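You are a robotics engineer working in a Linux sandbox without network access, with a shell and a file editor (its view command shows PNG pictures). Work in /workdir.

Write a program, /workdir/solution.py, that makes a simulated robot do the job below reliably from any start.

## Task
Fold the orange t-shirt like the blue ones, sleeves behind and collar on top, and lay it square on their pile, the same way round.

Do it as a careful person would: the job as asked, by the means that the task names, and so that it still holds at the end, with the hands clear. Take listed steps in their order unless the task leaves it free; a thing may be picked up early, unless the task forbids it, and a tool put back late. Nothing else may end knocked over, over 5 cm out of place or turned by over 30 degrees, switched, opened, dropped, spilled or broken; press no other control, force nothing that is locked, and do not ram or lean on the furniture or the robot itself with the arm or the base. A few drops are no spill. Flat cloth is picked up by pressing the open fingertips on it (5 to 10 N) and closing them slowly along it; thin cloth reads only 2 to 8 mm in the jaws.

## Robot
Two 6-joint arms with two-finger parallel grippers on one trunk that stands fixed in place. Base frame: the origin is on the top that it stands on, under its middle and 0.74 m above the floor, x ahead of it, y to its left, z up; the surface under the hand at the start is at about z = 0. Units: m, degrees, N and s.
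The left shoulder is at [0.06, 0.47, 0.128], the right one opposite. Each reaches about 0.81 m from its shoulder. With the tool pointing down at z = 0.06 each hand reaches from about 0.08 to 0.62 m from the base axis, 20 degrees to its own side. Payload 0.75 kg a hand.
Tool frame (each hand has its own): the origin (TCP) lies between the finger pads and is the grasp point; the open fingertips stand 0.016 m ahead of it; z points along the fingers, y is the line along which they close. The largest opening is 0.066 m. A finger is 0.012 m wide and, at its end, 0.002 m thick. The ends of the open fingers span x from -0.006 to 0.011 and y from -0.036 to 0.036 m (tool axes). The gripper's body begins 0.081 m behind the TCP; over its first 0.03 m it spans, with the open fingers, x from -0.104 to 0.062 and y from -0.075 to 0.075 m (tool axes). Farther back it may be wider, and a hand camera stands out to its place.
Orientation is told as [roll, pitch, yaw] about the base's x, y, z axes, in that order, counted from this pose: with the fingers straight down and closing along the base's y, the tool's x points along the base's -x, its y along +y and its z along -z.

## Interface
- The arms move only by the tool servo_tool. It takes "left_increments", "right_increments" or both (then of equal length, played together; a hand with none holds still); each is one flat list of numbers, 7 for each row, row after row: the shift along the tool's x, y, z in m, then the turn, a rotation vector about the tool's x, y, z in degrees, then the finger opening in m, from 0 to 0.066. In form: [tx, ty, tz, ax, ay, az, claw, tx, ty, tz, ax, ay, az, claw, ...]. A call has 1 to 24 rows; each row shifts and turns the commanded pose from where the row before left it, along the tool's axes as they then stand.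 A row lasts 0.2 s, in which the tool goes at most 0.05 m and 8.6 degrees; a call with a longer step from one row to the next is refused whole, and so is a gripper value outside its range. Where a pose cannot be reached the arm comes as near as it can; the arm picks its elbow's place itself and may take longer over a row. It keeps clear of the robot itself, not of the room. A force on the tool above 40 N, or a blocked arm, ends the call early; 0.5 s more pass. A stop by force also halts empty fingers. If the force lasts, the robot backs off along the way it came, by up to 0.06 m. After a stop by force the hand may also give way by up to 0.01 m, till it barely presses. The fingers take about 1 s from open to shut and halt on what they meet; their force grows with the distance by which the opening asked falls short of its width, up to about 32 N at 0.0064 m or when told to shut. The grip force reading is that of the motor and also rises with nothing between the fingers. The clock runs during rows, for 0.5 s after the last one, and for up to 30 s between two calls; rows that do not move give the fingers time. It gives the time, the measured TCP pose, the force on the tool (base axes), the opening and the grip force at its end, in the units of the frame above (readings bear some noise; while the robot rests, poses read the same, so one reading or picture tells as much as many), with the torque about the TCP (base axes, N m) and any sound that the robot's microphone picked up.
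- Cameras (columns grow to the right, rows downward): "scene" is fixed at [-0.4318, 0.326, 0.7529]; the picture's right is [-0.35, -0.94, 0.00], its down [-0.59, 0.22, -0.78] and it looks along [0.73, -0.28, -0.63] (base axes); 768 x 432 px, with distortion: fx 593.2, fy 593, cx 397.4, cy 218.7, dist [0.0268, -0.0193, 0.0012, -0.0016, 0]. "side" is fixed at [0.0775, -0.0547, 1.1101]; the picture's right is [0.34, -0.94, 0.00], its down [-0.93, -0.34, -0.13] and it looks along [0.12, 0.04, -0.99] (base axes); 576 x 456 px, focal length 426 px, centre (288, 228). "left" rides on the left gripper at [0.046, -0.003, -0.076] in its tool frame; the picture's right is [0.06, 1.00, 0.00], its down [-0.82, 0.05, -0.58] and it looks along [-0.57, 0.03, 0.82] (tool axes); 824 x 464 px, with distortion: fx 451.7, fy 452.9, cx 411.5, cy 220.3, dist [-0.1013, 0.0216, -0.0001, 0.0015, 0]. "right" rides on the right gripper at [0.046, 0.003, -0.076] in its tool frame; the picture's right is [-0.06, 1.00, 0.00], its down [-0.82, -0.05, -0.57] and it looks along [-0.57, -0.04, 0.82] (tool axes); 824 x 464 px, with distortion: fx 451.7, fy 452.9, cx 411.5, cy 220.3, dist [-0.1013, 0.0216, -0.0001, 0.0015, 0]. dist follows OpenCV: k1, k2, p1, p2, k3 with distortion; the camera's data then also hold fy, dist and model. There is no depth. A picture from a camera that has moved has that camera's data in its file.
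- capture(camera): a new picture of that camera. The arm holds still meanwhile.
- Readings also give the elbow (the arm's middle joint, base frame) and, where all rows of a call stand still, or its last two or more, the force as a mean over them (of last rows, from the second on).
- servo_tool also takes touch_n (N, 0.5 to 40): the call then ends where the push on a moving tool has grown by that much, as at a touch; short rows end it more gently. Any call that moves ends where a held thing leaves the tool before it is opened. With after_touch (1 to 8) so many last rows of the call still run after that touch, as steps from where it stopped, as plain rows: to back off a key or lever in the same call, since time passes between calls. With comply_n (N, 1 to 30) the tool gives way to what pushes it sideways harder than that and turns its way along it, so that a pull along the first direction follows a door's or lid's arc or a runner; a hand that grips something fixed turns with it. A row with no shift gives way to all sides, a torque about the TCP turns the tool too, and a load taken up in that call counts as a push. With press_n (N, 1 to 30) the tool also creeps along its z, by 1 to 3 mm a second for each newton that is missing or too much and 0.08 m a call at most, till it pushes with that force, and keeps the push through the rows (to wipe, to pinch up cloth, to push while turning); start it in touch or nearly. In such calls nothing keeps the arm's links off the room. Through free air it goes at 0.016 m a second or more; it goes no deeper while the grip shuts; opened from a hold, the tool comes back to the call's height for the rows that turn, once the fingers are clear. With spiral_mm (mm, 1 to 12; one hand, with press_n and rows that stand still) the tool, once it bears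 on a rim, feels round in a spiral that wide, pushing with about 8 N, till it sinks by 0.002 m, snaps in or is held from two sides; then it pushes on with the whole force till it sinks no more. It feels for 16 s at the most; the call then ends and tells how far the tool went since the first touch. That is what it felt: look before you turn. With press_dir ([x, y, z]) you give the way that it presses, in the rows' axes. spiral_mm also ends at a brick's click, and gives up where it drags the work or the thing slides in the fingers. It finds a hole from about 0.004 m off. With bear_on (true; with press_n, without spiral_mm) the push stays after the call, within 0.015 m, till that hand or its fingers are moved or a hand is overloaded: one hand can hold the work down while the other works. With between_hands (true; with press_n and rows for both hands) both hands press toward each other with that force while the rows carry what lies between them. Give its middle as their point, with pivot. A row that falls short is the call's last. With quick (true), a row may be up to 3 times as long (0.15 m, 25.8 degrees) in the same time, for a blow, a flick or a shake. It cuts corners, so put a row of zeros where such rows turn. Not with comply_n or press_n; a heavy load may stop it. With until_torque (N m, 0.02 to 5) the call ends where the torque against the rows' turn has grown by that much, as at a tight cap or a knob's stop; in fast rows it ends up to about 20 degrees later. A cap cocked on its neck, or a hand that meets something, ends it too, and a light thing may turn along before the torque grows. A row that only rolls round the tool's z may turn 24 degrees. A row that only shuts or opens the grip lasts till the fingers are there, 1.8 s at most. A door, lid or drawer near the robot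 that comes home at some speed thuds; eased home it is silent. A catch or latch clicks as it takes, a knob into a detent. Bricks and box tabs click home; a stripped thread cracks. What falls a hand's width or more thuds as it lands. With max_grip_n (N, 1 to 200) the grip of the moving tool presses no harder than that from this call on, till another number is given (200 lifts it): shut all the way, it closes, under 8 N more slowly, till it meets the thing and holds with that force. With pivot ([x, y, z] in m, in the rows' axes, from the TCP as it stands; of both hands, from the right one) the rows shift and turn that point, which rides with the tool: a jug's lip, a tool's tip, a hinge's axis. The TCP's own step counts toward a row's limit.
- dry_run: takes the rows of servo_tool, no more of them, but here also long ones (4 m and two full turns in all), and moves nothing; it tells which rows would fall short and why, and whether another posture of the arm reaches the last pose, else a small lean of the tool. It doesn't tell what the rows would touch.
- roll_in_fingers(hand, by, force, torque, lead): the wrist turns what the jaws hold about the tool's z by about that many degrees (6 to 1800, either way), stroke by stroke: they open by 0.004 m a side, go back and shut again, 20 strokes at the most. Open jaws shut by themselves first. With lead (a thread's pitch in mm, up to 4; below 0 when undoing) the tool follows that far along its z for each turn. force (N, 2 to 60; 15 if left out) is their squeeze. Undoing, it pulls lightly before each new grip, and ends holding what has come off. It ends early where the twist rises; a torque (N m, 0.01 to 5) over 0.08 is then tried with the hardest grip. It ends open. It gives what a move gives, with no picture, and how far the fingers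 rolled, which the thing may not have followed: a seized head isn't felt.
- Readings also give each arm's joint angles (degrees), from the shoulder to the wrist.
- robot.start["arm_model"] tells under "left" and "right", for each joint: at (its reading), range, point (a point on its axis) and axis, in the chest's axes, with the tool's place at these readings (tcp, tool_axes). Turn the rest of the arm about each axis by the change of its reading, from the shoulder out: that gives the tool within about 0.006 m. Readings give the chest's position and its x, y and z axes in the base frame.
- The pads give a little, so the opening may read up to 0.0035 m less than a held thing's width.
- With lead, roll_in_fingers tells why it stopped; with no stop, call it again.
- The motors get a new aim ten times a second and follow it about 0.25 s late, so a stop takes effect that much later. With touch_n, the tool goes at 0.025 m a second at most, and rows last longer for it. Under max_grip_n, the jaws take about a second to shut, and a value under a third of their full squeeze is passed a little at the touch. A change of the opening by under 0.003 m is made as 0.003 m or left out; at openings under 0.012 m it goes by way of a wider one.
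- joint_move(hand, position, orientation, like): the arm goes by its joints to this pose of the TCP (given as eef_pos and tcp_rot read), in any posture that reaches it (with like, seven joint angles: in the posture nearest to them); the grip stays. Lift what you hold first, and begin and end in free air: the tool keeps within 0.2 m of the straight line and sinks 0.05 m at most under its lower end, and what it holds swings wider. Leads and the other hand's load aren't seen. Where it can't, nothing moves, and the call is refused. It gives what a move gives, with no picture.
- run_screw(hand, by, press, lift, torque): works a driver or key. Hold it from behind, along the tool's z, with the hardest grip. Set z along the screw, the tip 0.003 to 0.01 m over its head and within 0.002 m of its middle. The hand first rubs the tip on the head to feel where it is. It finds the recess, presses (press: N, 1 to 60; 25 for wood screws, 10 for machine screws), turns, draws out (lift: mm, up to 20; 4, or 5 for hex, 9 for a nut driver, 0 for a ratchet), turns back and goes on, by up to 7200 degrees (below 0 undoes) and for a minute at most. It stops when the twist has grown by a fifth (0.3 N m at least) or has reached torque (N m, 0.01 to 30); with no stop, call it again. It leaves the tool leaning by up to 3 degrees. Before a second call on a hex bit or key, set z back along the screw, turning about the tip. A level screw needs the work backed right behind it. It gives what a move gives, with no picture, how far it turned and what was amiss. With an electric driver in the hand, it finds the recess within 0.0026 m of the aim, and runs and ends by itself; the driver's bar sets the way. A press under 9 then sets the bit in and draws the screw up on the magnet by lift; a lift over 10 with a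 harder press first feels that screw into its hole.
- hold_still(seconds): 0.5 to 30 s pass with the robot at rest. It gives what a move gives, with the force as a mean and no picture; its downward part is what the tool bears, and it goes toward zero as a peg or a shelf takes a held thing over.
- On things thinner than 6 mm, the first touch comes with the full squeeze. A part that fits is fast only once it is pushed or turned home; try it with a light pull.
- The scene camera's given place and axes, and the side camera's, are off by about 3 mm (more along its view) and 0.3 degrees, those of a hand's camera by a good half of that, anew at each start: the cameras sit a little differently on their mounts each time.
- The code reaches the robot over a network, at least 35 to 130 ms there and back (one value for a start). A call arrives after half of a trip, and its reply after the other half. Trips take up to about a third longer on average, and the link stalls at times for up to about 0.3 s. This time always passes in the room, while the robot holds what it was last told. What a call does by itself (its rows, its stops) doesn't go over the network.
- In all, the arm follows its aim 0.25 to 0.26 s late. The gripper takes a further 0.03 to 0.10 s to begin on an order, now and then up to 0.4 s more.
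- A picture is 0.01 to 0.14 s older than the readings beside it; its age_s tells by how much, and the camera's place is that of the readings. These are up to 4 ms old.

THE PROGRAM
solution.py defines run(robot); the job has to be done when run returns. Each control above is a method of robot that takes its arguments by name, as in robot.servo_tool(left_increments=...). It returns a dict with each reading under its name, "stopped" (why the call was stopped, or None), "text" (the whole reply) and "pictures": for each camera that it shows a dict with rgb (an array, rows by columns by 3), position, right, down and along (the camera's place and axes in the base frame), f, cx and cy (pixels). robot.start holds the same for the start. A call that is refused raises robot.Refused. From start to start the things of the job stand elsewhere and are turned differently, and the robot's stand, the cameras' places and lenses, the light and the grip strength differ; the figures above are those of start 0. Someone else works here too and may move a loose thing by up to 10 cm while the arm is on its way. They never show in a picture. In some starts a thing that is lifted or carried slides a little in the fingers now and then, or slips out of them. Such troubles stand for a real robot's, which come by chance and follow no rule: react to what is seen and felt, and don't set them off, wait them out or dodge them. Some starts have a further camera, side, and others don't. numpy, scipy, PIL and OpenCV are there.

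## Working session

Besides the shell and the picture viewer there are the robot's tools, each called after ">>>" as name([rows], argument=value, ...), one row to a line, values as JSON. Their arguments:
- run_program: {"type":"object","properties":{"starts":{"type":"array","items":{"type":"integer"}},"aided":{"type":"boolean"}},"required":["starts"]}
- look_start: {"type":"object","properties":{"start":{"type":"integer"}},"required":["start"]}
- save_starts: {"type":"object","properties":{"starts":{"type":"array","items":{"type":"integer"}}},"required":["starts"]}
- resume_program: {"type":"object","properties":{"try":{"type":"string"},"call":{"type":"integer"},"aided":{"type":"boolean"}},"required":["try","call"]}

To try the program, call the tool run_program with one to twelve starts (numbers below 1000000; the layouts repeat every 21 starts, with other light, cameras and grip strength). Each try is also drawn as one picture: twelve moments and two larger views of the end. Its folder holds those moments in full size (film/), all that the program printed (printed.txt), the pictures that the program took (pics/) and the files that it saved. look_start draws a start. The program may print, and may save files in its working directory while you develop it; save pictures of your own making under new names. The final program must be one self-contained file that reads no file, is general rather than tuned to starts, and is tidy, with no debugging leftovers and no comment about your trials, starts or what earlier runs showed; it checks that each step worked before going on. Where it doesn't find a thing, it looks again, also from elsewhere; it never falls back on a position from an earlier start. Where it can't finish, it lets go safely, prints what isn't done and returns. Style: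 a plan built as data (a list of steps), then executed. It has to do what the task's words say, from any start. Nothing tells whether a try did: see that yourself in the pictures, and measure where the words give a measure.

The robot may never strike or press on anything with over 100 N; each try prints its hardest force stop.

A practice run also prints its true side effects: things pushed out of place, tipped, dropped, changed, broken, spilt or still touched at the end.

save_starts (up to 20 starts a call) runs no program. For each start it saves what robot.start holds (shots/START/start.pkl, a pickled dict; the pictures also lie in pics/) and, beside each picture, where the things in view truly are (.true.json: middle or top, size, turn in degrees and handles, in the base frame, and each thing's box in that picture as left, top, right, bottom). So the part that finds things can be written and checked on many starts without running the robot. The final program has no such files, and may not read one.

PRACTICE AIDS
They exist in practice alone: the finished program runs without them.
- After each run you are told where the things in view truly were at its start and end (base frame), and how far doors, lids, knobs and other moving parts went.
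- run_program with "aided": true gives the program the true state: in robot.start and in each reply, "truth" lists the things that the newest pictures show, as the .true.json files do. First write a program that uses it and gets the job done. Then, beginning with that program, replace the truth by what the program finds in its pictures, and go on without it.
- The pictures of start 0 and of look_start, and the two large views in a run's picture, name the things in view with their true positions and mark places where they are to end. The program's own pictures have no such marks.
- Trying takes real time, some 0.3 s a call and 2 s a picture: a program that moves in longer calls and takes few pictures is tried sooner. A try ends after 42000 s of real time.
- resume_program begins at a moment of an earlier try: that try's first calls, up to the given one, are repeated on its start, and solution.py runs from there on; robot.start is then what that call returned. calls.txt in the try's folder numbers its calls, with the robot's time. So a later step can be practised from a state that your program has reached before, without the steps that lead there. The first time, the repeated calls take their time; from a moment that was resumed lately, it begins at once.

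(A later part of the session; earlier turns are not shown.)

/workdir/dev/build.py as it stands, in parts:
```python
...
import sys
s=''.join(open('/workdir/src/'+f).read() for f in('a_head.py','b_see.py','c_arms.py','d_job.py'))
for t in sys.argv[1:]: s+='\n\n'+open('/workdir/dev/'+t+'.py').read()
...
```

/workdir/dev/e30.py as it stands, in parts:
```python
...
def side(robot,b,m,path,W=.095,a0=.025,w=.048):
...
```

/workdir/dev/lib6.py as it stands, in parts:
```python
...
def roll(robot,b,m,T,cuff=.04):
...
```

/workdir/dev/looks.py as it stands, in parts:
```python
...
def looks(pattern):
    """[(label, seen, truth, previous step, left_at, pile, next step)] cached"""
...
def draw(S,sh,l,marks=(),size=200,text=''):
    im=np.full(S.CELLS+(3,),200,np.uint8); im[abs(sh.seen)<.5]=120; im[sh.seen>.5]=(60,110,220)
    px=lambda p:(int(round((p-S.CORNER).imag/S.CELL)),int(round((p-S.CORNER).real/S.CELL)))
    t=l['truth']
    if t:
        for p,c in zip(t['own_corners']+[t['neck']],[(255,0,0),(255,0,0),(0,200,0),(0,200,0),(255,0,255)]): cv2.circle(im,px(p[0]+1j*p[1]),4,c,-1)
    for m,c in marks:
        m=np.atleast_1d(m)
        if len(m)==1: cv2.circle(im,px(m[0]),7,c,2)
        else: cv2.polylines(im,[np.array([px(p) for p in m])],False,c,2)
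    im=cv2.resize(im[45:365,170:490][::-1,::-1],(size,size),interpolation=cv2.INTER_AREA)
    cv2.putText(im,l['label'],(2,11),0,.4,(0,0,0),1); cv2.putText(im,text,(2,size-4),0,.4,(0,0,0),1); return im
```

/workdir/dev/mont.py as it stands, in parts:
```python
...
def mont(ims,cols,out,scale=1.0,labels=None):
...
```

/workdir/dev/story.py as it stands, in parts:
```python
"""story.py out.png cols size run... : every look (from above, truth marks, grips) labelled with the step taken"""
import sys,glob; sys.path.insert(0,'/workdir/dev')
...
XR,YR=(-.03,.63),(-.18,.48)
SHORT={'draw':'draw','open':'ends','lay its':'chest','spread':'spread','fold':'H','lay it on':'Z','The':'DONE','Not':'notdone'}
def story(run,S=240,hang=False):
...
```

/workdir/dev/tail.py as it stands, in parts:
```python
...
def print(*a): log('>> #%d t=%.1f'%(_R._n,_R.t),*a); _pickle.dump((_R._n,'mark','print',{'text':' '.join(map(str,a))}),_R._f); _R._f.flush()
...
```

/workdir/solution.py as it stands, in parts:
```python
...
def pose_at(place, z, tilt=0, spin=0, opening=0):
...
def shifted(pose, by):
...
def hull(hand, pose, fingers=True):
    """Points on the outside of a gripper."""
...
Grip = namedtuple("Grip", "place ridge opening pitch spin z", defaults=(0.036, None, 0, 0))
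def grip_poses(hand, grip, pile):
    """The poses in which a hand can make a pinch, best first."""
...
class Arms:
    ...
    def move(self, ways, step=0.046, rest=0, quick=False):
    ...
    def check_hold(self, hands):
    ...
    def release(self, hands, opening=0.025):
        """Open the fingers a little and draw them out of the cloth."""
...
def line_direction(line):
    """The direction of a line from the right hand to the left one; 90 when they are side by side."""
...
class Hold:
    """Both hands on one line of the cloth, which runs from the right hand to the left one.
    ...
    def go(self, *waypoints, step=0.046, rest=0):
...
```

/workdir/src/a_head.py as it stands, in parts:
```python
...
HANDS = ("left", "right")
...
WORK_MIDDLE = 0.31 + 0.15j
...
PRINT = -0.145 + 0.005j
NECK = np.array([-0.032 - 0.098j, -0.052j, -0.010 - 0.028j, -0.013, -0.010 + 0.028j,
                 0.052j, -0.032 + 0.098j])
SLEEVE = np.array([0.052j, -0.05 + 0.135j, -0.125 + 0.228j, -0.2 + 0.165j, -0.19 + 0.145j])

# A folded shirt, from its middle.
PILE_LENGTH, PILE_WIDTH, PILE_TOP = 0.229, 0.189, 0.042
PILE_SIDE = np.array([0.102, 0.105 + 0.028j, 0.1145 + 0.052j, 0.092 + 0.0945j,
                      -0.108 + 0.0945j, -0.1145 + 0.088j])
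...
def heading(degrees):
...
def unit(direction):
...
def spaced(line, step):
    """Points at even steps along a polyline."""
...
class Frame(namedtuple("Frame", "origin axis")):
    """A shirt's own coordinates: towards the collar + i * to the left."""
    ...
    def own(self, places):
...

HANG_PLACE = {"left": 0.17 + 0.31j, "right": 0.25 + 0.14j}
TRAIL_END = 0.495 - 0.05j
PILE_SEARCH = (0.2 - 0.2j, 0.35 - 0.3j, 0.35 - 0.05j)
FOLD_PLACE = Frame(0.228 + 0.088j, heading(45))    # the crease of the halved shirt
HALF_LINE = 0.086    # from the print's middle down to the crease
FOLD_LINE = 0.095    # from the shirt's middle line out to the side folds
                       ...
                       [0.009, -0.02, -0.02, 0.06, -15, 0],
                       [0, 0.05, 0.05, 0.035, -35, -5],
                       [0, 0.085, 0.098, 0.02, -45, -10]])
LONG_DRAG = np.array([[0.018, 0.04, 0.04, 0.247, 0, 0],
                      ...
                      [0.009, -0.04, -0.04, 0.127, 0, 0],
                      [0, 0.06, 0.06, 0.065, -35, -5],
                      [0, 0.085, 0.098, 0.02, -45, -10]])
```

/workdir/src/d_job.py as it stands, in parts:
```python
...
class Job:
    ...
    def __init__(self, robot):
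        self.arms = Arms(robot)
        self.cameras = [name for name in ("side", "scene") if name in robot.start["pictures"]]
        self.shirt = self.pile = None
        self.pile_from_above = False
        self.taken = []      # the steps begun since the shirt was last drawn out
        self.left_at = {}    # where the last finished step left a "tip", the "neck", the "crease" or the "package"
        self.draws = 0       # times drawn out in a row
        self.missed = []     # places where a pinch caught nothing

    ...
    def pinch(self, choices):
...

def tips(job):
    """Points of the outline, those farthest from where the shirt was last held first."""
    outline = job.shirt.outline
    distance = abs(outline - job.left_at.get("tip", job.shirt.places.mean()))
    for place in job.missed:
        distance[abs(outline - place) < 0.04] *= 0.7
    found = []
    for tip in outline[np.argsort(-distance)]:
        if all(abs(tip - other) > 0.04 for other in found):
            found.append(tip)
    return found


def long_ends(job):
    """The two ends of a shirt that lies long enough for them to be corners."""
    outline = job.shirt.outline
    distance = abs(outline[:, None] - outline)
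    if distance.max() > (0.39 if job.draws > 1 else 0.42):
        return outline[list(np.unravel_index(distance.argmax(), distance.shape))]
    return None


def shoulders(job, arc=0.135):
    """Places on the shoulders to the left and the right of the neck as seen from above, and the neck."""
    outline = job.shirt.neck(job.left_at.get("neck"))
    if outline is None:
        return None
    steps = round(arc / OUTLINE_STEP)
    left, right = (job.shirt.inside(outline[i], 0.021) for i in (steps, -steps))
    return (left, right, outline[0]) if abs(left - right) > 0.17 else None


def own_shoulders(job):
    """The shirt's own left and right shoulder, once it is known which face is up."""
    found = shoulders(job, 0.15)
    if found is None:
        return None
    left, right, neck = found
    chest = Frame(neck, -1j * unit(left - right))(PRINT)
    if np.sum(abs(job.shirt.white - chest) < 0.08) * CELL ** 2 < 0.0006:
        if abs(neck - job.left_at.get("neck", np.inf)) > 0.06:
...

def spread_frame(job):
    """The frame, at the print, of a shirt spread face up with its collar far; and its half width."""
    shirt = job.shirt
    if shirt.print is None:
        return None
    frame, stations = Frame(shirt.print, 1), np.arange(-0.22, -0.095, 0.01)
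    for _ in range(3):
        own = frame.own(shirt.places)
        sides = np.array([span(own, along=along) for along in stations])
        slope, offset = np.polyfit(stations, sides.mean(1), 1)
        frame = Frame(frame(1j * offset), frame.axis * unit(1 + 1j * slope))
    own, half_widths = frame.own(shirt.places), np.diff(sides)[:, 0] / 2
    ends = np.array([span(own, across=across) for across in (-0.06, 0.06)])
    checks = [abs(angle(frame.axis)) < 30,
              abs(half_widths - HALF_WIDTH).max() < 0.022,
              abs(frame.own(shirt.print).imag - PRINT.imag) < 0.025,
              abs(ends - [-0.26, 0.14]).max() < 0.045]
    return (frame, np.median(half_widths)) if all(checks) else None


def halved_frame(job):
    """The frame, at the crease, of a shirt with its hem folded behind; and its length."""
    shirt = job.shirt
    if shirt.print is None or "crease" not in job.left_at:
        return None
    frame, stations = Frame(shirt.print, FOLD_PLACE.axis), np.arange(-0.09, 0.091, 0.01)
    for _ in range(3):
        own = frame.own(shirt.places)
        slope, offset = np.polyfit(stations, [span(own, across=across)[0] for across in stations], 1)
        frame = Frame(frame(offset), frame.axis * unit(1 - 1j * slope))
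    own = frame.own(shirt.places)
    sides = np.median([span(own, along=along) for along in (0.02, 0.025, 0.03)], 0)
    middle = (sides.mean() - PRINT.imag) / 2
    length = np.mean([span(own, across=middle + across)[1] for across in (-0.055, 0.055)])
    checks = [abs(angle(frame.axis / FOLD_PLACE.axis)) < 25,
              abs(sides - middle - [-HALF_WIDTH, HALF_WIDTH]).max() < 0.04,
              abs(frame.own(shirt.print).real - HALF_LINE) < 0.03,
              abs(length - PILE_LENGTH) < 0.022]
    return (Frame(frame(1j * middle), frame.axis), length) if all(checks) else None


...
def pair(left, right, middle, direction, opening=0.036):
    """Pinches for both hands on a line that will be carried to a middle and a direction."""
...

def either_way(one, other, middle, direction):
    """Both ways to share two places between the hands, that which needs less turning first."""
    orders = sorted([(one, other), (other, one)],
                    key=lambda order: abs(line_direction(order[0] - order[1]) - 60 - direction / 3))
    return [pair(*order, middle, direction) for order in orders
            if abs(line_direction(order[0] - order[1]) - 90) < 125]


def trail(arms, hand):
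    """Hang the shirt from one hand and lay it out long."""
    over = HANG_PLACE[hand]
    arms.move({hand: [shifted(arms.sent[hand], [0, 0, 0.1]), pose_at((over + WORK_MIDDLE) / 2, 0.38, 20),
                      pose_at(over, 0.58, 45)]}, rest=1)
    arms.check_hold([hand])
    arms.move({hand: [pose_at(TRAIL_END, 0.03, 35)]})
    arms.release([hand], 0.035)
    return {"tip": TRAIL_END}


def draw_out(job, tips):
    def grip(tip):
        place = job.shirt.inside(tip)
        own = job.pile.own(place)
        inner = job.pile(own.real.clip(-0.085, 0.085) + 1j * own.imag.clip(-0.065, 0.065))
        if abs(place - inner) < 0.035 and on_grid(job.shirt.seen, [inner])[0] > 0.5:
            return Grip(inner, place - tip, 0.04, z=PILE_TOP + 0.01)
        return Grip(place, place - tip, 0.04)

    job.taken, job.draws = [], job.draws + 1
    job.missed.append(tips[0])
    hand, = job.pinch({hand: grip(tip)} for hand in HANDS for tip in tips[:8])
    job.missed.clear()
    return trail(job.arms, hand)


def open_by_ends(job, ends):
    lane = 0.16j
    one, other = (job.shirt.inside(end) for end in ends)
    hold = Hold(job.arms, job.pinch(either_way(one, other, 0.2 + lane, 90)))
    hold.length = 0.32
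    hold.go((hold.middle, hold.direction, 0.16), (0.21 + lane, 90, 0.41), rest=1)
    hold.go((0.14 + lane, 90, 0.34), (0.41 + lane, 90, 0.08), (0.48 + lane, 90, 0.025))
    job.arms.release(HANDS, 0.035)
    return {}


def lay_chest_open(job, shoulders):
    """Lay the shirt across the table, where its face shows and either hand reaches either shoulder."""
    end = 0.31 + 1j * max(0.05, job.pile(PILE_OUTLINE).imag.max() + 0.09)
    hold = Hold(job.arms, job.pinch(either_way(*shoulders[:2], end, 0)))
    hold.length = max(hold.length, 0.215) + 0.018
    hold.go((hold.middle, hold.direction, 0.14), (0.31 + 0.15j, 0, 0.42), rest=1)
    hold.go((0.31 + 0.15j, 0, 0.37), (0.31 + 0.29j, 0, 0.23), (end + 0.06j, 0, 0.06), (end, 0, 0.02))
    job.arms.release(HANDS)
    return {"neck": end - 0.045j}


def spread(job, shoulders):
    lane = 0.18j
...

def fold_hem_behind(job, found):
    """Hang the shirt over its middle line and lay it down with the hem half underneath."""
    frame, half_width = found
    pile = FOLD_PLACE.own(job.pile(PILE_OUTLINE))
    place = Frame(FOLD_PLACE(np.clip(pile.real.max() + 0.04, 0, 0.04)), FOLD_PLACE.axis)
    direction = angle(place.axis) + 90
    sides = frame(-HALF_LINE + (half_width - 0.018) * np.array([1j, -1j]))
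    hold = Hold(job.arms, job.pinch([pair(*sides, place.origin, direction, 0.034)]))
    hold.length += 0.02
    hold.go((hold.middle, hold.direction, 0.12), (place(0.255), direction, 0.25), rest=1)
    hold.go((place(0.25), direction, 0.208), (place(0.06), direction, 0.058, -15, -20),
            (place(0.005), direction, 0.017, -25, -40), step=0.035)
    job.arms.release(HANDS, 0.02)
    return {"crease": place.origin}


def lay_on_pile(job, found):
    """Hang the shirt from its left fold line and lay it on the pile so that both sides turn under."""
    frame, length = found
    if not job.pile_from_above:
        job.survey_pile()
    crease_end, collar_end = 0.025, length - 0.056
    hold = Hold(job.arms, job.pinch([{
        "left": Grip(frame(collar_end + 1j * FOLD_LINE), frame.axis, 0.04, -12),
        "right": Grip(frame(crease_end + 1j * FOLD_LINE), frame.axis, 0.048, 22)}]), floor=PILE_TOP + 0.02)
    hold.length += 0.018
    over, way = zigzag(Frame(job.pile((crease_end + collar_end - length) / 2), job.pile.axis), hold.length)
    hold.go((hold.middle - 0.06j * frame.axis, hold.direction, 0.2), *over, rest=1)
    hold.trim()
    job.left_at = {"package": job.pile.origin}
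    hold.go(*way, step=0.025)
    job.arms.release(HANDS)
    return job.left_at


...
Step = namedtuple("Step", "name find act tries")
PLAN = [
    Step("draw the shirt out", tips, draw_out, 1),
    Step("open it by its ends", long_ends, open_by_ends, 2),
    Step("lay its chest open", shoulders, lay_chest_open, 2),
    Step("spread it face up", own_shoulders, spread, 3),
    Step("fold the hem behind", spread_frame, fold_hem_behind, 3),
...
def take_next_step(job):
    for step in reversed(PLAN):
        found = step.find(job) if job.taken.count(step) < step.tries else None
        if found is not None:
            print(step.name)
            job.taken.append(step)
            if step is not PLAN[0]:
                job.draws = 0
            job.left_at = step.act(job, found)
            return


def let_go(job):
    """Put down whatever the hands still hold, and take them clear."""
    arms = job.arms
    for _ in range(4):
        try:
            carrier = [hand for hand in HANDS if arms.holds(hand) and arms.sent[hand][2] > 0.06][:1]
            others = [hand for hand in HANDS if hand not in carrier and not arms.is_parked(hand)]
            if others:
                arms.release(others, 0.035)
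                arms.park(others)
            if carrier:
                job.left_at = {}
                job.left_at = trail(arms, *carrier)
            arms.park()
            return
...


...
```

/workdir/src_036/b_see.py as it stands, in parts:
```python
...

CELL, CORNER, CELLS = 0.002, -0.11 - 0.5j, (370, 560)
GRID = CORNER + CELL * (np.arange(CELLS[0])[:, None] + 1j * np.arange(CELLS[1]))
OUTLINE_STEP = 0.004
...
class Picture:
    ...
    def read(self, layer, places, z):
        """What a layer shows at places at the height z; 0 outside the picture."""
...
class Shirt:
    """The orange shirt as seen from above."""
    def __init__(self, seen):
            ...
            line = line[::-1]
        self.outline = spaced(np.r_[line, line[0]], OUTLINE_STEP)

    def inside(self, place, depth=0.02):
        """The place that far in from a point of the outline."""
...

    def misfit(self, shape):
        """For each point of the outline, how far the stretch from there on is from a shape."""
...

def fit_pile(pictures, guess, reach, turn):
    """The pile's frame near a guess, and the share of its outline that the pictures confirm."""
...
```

View /workdir/view/a.png

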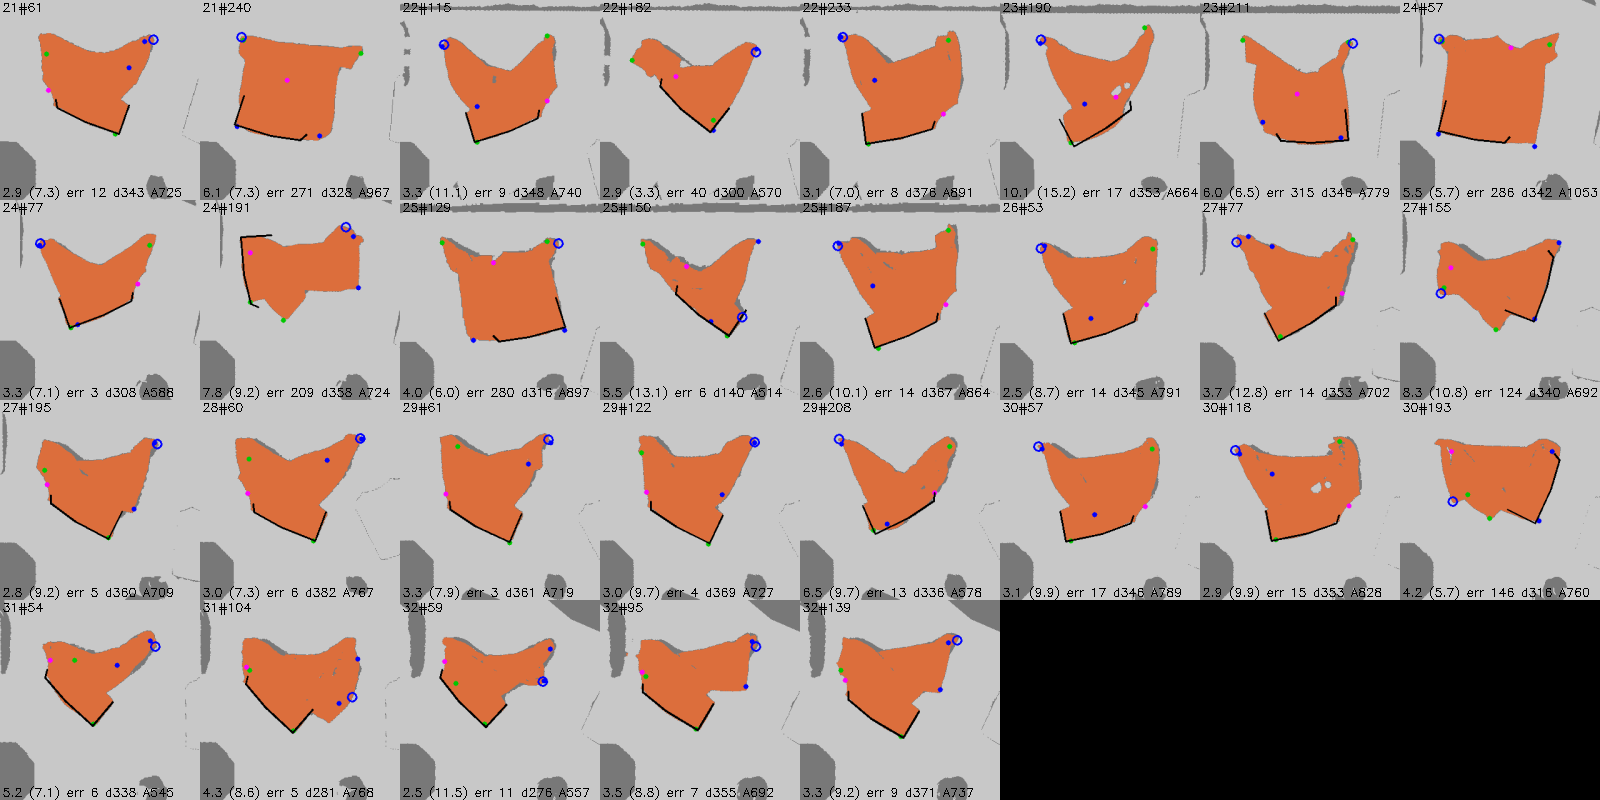

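```bash
cd /workdir; cp -r src src_037; cat > dev/ed.py <<'E'
def sub(f,a,b):
    p='/workdir/src/'+f; s=open(p).read(); assert s.count(a)==1,(f,s.count(a),a); open(p,'w').write(s.replace(a,b))
def between(f,a,b,new):
    """replace from a up to (not including) b"""
    p='/workdir/src/'+f; s=open(p).read(); assert s.count(a)==1,(f,a); i=s.index(a); j=s.index(b,i+1); open(p,'w').write(s[:i]+new+s[j:])
E
cd dev; python3 - <<'E'
from ed import *
between('a_head.py','SLEEVE = ','\n\n# A folded','''SLEEVE = np.array([-0.010 + 0.028j, 0.052j, -0.05 + 0.135j, -0.125 + 0.228j, -0.2 + 0.165j])
SHOULDER_PINCH = -0.068 + 0.128j''')
sub('a_head.py','HALF_LINE = 0.086','HALF_LINE = 0.062')
sub('a_head.py','''HANG_PLACE = {"left": 0.17 + 0.31j, "right": 0.25 + 0.14j}
TRAIL_END = 0.495 - 0.05j''','''HANG_PLACE = {"left": 0.16 + 0.31j, "right": 0.2 + 0.14j}
TRAIL_END = 0.5 - 0.06j''')
sub('b_see.py','''        self.outline = spaced(np.r_[line, line[0]], OUTLINE_STEP)
''','''        self.outline = line = spaced(np.r_[line, line[0]], OUTLINE_STEP)
        before, after = np.roll(line, 6), np.roll(line, -6)
        self.sharpness = ((before - line) / unit(after - before)).imag
''')
between('b_see.py','    def misfit(self, shape):','def fit_pile','''    def match(self, shape):
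        """For each point of the outline, how far the stretch from there on is from a shape, and its frame."""
        shape = spaced(shape, OUTLINE_STEP)
        count, middle = len(self.outline), shape.mean()
        stretch = self.outline[(np.arange(count)[:, None] + np.arange(len(shape))) % count]
        turn = unit(stretch @ (shape - middle).conj())
        origin = stretch.mean(1) - turn * middle
        misfit = np.sqrt(np.mean(abs(stretch - origin[:, None] - turn[:, None] * shape) ** 2, 1))
        return misfit, list(map(Frame, origin, turn))

    def corner(self, score):
        """The point of the outline with the best score, sharp corners preferred."""
        return self.outline[np.argmax(score + 2.5 * self.sharpness)]

    def neck(self, expected):
        """The outline, begun at the neck's middle, or None where no neck shows in it near a place."""
        half = round(abs(np.diff(NECK)).sum() / 2 / OUTLINE_STEP)
        misfit = np.roll(self.match(NECK)[0], half) + (abs(self.outline - expected) > 0.08)
        return np.roll(self.outline, -np.argmin(misfit)) if misfit.min() < 0.0065 else None


''')
between('d_job.py','def tips(job):','def spread_frame','''def tips(job):
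    """Points of the outline, those farthest from where the shirt was last held first."""
    shirt = job.shirt
    score = abs(shirt.outline - job.left_at.get("held", shirt.places.mean()))
    for place in job.missed:
        score[abs(shirt.outline - place) < 0.04] -= 0.1
    found = []
    for _ in range(8):
        found.append(shirt.corner(score))
        score[abs(shirt.outline - found[-1]) < 0.04] = -1
    return found


def long_ends(job):
    """The two ends of a shirt that was drawn out long enough for them to be corners."""
    low = tips(job)[0]
    held = job.shirt.corner(abs(job.shirt.outline - low))
    return (low, held) if job.draws and abs(held - low) > 0.45 - 0.03 * job.draws else None


def open_sides(job):
    """Shoulders whose sleeve lies open, each with the hem's corner below it."""
    shirt, found = job.shirt, []
    for mirror, order in ((np.asarray, 1), (np.conj, -1)):
        misfit, frames = shirt.match(mirror(SLEEVE)[::order])
        frame = frames[misfit.argmin()]
        hem = shirt.corner((mirror(frame.own(shirt.outline)) / heading(150)).real)
        shoulder = frame(mirror(SHOULDER_PINCH))
        if misfit.min() < 0.0055 and 0.24 < abs(hem - shoulder) < 0.42:
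            found.append((misfit.min(), shirt.inside(hem), shoulder))
    return [side[1:] for side in sorted(found)] if found and not job.draws else None


def shoulders(job):
    """The own left and right shoulder of a shirt that was laid flat, whichever face is up."""
    outline = job.shirt.neck(job.left_at.get("neck", np.inf))
    if outline is None:
        return None
    steps = round(0.15 / OUTLINE_STEP)
    left, right = (job.shirt.inside(outline[i], 0.021) for i in (steps, -steps))
    chest = Frame(outline[0], -1j * unit(left - right))(PRINT)
    if np.sum(abs(job.shirt.white - chest) < 0.08) * CELL ** 2 < 0.0006:
        left, right = right, left
    return (left, right) if abs(left - right) > 0.19 and abs(line_direction(left - right) - 90) < 118 else None


''')
sub('d_job.py','''abs(ends - [-0.26, 0.14]).max() < 0.045]''','''abs(ends - [-0.26, 0.15]).max() < 0.032]''')
between('d_job.py','def either_way','def draw_out','''def trail(arms, hand):
    """Hang the shirt from one hand and lay it out long."""
    over = HANG_PLACE[hand]
    arms.move({hand: [shifted(arms.sent[hand], [0, 0, 0.1]), pose_at((over + WORK_MIDDLE) / 2, 0.36, 20),
                      pose_at(over, 0.54, 40)]}, rest=1)
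    arms.check_hold([hand])
    arms.move({hand: [pose_at(over + share * (TRAIL_END - over), z, 38)
                      for share, z in ((0.03, 0.48), (0.55, 0.27), (1, 0.03))]})
    arms.release([hand], 0.035)
    return {"held": TRAIL_END}


def lay_flat(job, hold, start, end, drop, direction=90):
    """Hang the shirt, which reaches `drop` below the hands, and lay it down from start to end."""
    way = unit(end - start)
    hold.go((hold.middle, hold.direction, 0.14), (start + 0.09 * way, direction, drop + 0.05), rest=1)
    hold.go((start, direction, drop + 0.01), (end - 0.08 * way, direction, 0.085), (end, direction, 0.02))
    job.arms.release(HANDS, 0.03)
    return {"held": end}


''')
between('d_job.py','def open_by_ends','def fold_hem_behind','''def open_by_ends(job, ends):
    start, end = 0.14 + 0.09j, 0.465 + 0.175j
    hold = Hold(job.arms, job.pinch([pair(*map(job.shirt.inside, ends), start, 105)]))
    hold.length = 0.32
    return lay_flat(job, hold, start, end, 0.34, 105)


def lay_across(job, sides):
    """Lay the shirt with its collar to the right, where either hand reaches either shoulder."""
    start, end = 0.14 + 0.19j, 0.48 + 0.2j
    hold = Hold(job.arms, job.pinch(pair(*side, start, 90) for side in sides))
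    hold.length = max(hold.length, 0.345)
    return {**lay_flat(job, hold, start, end, 0.35), "neck": end - 0.12 - 0.225j}


def spread(job, shoulders):
    start, end = 0.115 + 0.18j, 0.485 + 0.18j
    hold = Hold(job.arms, job.pinch([pair(*shoulders, WORK_MIDDLE, 90)]))
    hold.length = max(hold.length, 0.24) + 0.02
    return {**lay_flat(job, hold, start, end, 0.38), "neck": end + 0.05}


''')
sub('d_job.py','''    Step("open it by its ends", long_ends, open_by_ends, 2),
    Step("lay its chest open", shoulders, lay_chest_open, 2),
    Step("spread it face up", own_shoulders, spread, 3),''','''    Step("open it by its ends", long_ends, open_by_ends, 2),
    Step("lay it across by one side", open_sides, lay_across, 3),
    Step("spread it face up", shoulders, spread, 3),''')
sub('d_job.py','''a "tip", the "neck", the "crease" or the "package"''','''what it "held", the "neck", "crease" or "package"''')
sub('d_job.py','''crease_end, collar_end = 0.025, length - 0.056''','''crease_end, collar_end = 0.02, max(length - 0.064, 0.158)''')
sub('d_job.py','0.04, -12)','0.04, -17)'); sub('d_job.py','0.048, 22)','0.048, 26)')
sub('d_job.py','''abs(length - PILE_LENGTH) < 0.022]''','''-0.024 < length - PILE_LENGTH < 0.012]''')
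sub('d_job.py','''            if step is not PLAN[0]:
                job.draws = 0
            job.left_at = step.act(job, found)
''','''            job.left_at = step.act(job, found)
            job.draws = job.draws + 1 if step is PLAN[0] else 0
''')
sub('d_job.py','''    job.taken, job.draws = [], job.draws + 1
''','''    job.taken.clear()
''')
sub('d_job.py','''                job.left_at = trail(arms, *carrier)
''','''                job.left_at, job.draws = trail(arms, *carrier), 1
''')
E
cat > t12.py <<'E'
from looks import *
import solution as S
from types import SimpleNamespace as NS
ims=[]
for l in looks(sys.argv[1]):
    if not l['prev'].startswith(tuple(sys.argv[2:])): continue
    sh=S.Shirt(l['seen']/100.); la=dict(l['left_at']); 
    if 'tip' in la: la['held']=la['tip']
    job=NS(shirt=sh,left_at=la,missed=[],draws=2*l['prev'].startswith('draw'))
    for st in reversed(S.PLAN):
        r=st.find(job)
        if r is not None: break
    k=S.PLAN.index(st); m=[]
    if k==0: m=[(r[0],(0,0,0))]
    if k in(1,3): m=[(r[0],(255,0,0)),(r[1],(0,0,255))]
    if k==2: m=[(r[0][0],(255,0,0)),(r[0][1],(0,0,255))]
    if k>3: m=[(r[0](np.array([0,.1])),(0,0,0))]
    ims.append(draw(S,sh,l,m,170,text=st.name[:16]))
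mont(ims,11,'/workdir/view/a.png')
E
python3 build.py; python3 t12.py '037*' draw open spread 'lay its' fold
```

```text
(no output)
```

View /workdir/view/a.png

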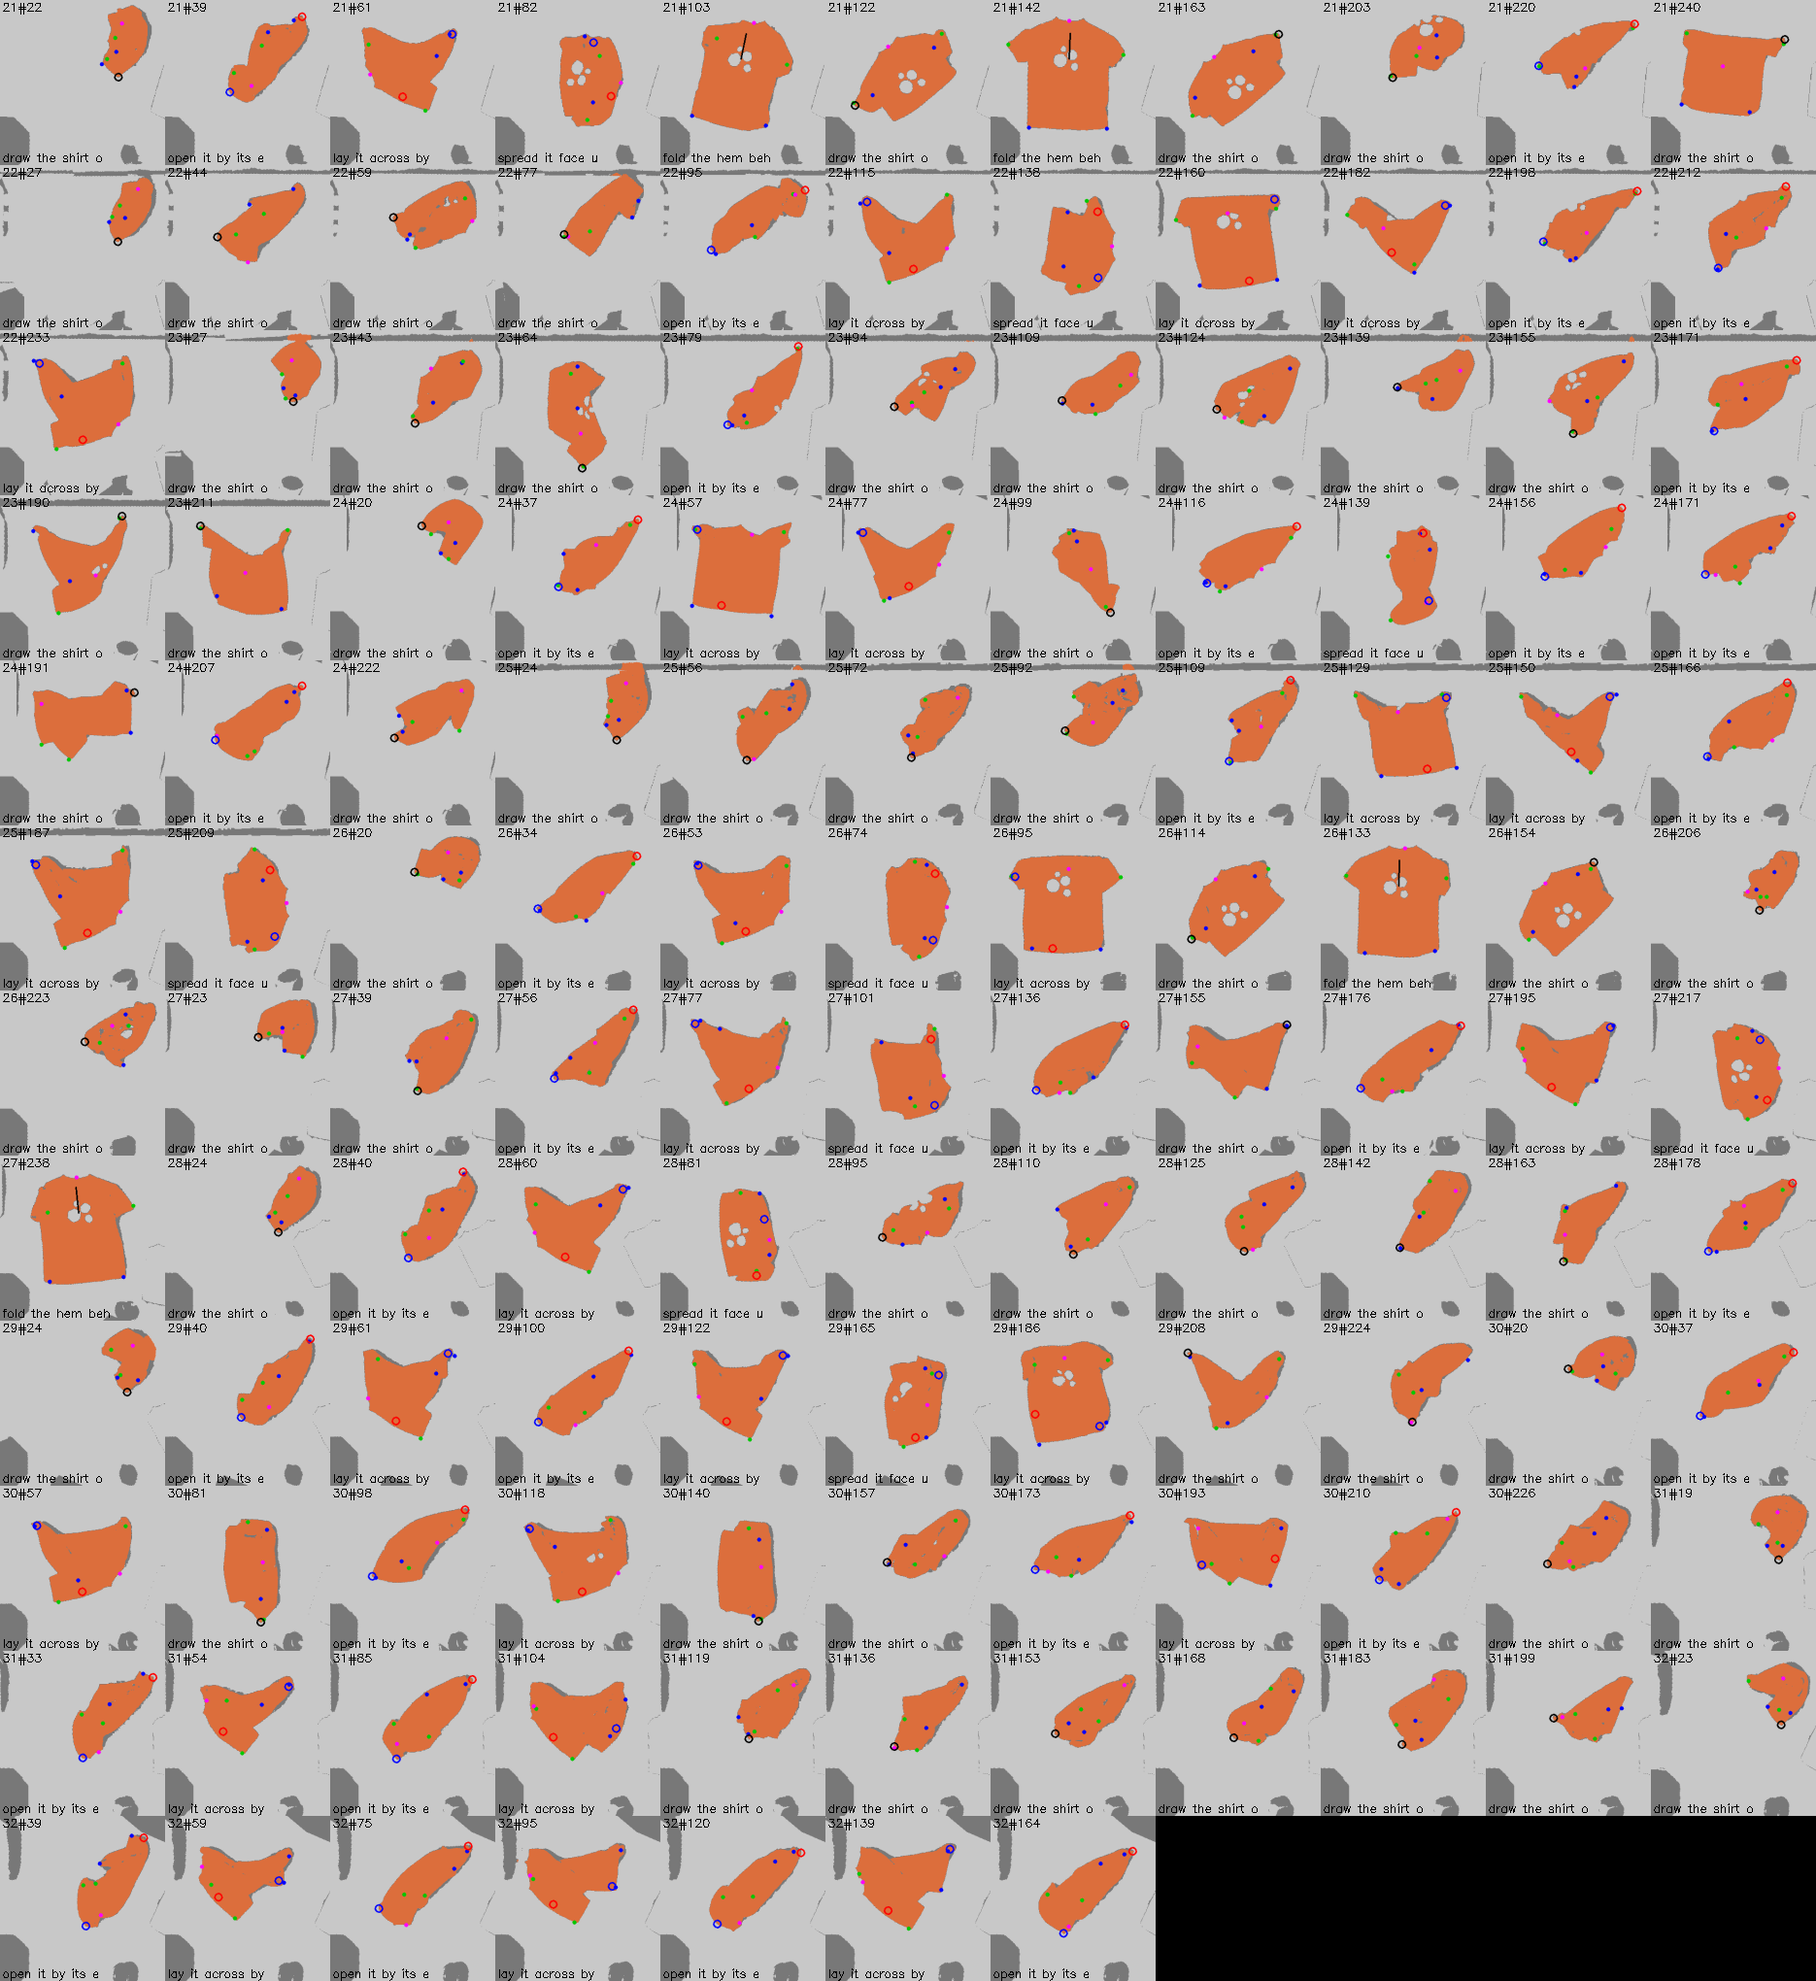

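```bash
cd /workdir/dev; python3 - <<'E'
from ed import *
sub('b_see.py','(370, 560)','(345, 560)')
sub('b_see.py','misfit.min() < 0.0065','misfit.min() < 0.0055')
between('d_job.py','def draw_out','def open_by_ends','''def draw_out(job, tips):
    own = job.pile.own(job.shirt.places)
    on_pile = job.shirt.places[(abs(own.real) < 0.07) & (abs(own.imag) < 0.05)]
    if len(on_pile) * CELL ** 2 > 0.004:
        place = on_pile[np.argmin(abs(on_pile - job.pile(0.05 + 0.04j)))]
        choices = [{hand: Grip(place, job.pile.axis, 0.04, z=PILE_TOP + 0.025)} for hand in reversed(HANDS)]
    else:
        choices = [{hand: Grip(job.shirt.inside(tip), job.shirt.inside(tip) - tip, 0.04)}
                   for hand in HANDS for tip in tips]
    job.taken.clear()
    job.missed.append(tips[0])
    hand, = job.pinch(choices)
    job.missed.clear()
    return trail(job.arms, hand)


''')
sub('d_job.py','[0, 0, 0.1]), pose_at((over','[0, 0, 0.16]), pose_at((over')
sub('d_job.py','if found and not job.draws else None','if found and "held" in job.left_at and not job.draws else None')
s=open('/workdir/src/a_head.py').read()
s=s.replace('0.085, 0.098, 0.02','0.078, 0.09, 0.02').replace('[0, 0.05, 0.05, 0.035','[0, 0.043, 0.043, 0.035').replace('[0, 0.06, 0.06, 0.065','[0, 0.053, 0.053, 0.065')
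open('/workdir/src/a_head.py','w').write(s)
s=open('story.py').read().replace("'lay its':'chest'","'lay its':'chest','lay it ac':'S'"); open('story.py','w').write(s)
s=open('looks.py').read().replace("im[45:365,170:490]","im[25:345,170:490]"); open('looks.py','w').write(s)
E
cat > short.py <<'E'
MOST_STEPS = 11
_lies=lies_on_pile
def lies_on_pile(job):
    if 'package' in job.left_at: log('VERDICT',_lies(job))
    return False
E
cat > sum.sh <<'E'
for r in $(ls -d /workdir/runs/$1_start* | sort -t t -k3 -n); do echo -n "== ${r##*start}: "; grep -E '^>>|!!|REFUSED|VERDICT|Error' $r/log.txt | sed -E 's/^>> #[0-9]+ t=[0-9.]+ //; s/draw the shirt out/D/; s/open it by its ends/E/; s/lay it across by one side/S/; s/spread it face up/P/; s/fold the hem behind/H/; s/lay it on the pile.*/Z/; s/Not done.*/NOT/; s/The shirt lies.*/DONE/; s/  !! (#[0-9]+) dry_run: (.)[a-z]+ hand[^(]*\(row [0-9, ]+: the arm (would meet the |is )?([a-z]+).*/(dry \2 \4)/' | cut -c1-110 | tr '\n' ' '; grep ' look ' $r/log.txt | tail -1 | cut -d' ' -f2,3; done
E
cd ..; python3 dev/build.py tail short; python3 dev/fake2.py | grep -E '>>|Error|Trace|VERD|cpu'; python3 - <<'E'
import sys; sys.path.insert(0,'/workdir'); import os; os.chdir('/tmp/999_start0')
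from solution import *
F=FOLD_PLACE; pile=Frame(.23-.14j,heading(28))
for d,pl,pr in ((.15,-12,22),(.138,-17,26),(.138,-20,30)):
    a=next(grip_poses('left',Grip(F(.02+d+.095j),F.axis,.04,pl),pile)); b=next(grip_poses('right',Grip(F(.02+.095j),F.axis,.048,pr),pile)); print(d,a,b,cdist(hull('left',a),hull('right',b)).min())
E
```

```text
cpu 4.055144696999999
>> #5 t=1.3 draw the shirt out
>> #19 t=20.5 open it by its ends
>> #37 t=37.9 lay it across by one side
>> #55 t=56.3 spread it face up
>> #76 t=81.9 fold the hem behind
>> #94 t=99.9 lay it on the pile with the sleeves behind
VERDICT True
>> #113 t=121.6 draw the shirt out
>> #134 t=144.5 draw the shirt out
>> #155 t=167.4 draw the shirt out
>> #176 t=190.3 draw the shirt out
>> #197 t=213.2 draw the shirt out
>> #218 t=236.1 Not done: the shirt does not lie neatly folded on the pile.
Traceback (most recent call last):
  File "<stdin>", line 5, in <module>
  File "<string>", line 34, in print
NameError: name '_R' is not defined
```

```bash
cd /tmp/999_start0; python3 - <<'E'
import sys; sys.path.insert(0,'/workdir')
from solution import *
from builtins import print
F=FOLD_PLACE; pile=Frame(.23-.14j,heading(28))
for d,pl,pr in ((.15,-12,22),(.138,-17,26),(.138,-20,30)):
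    a=next(grip_poses('left',Grip(F(.02+d+.095j),F.axis,.04,pl),pile)); b=next(grip_poses('right',Grip(F(.02+.095j),F.axis,.048,pr),pile)); print(d,a,b,cdist(hull('left',a),hull('right',b)).min())
E
```

```text
0.15 [  0.281   0.275   0.     -0.772 -11.975  86.282   0.04 ] [  0.175   0.169   0.     23.585 -15.544 -31.541   0.048] 0.06083191406292431
0.138 [  0.273   0.267   0.     -0.398 -16.995  88.639   0.04 ] [  0.175   0.169   0.     21.825 -14.49  -31.997   0.048] 0.05740713063528351
0.138 [  0.273   0.267   0.     -0.474 -19.995  88.615   0.04 ] [  0.175   0.169   0.     25.364 -16.583 -31.049   0.048] 0.07394713190761804
```

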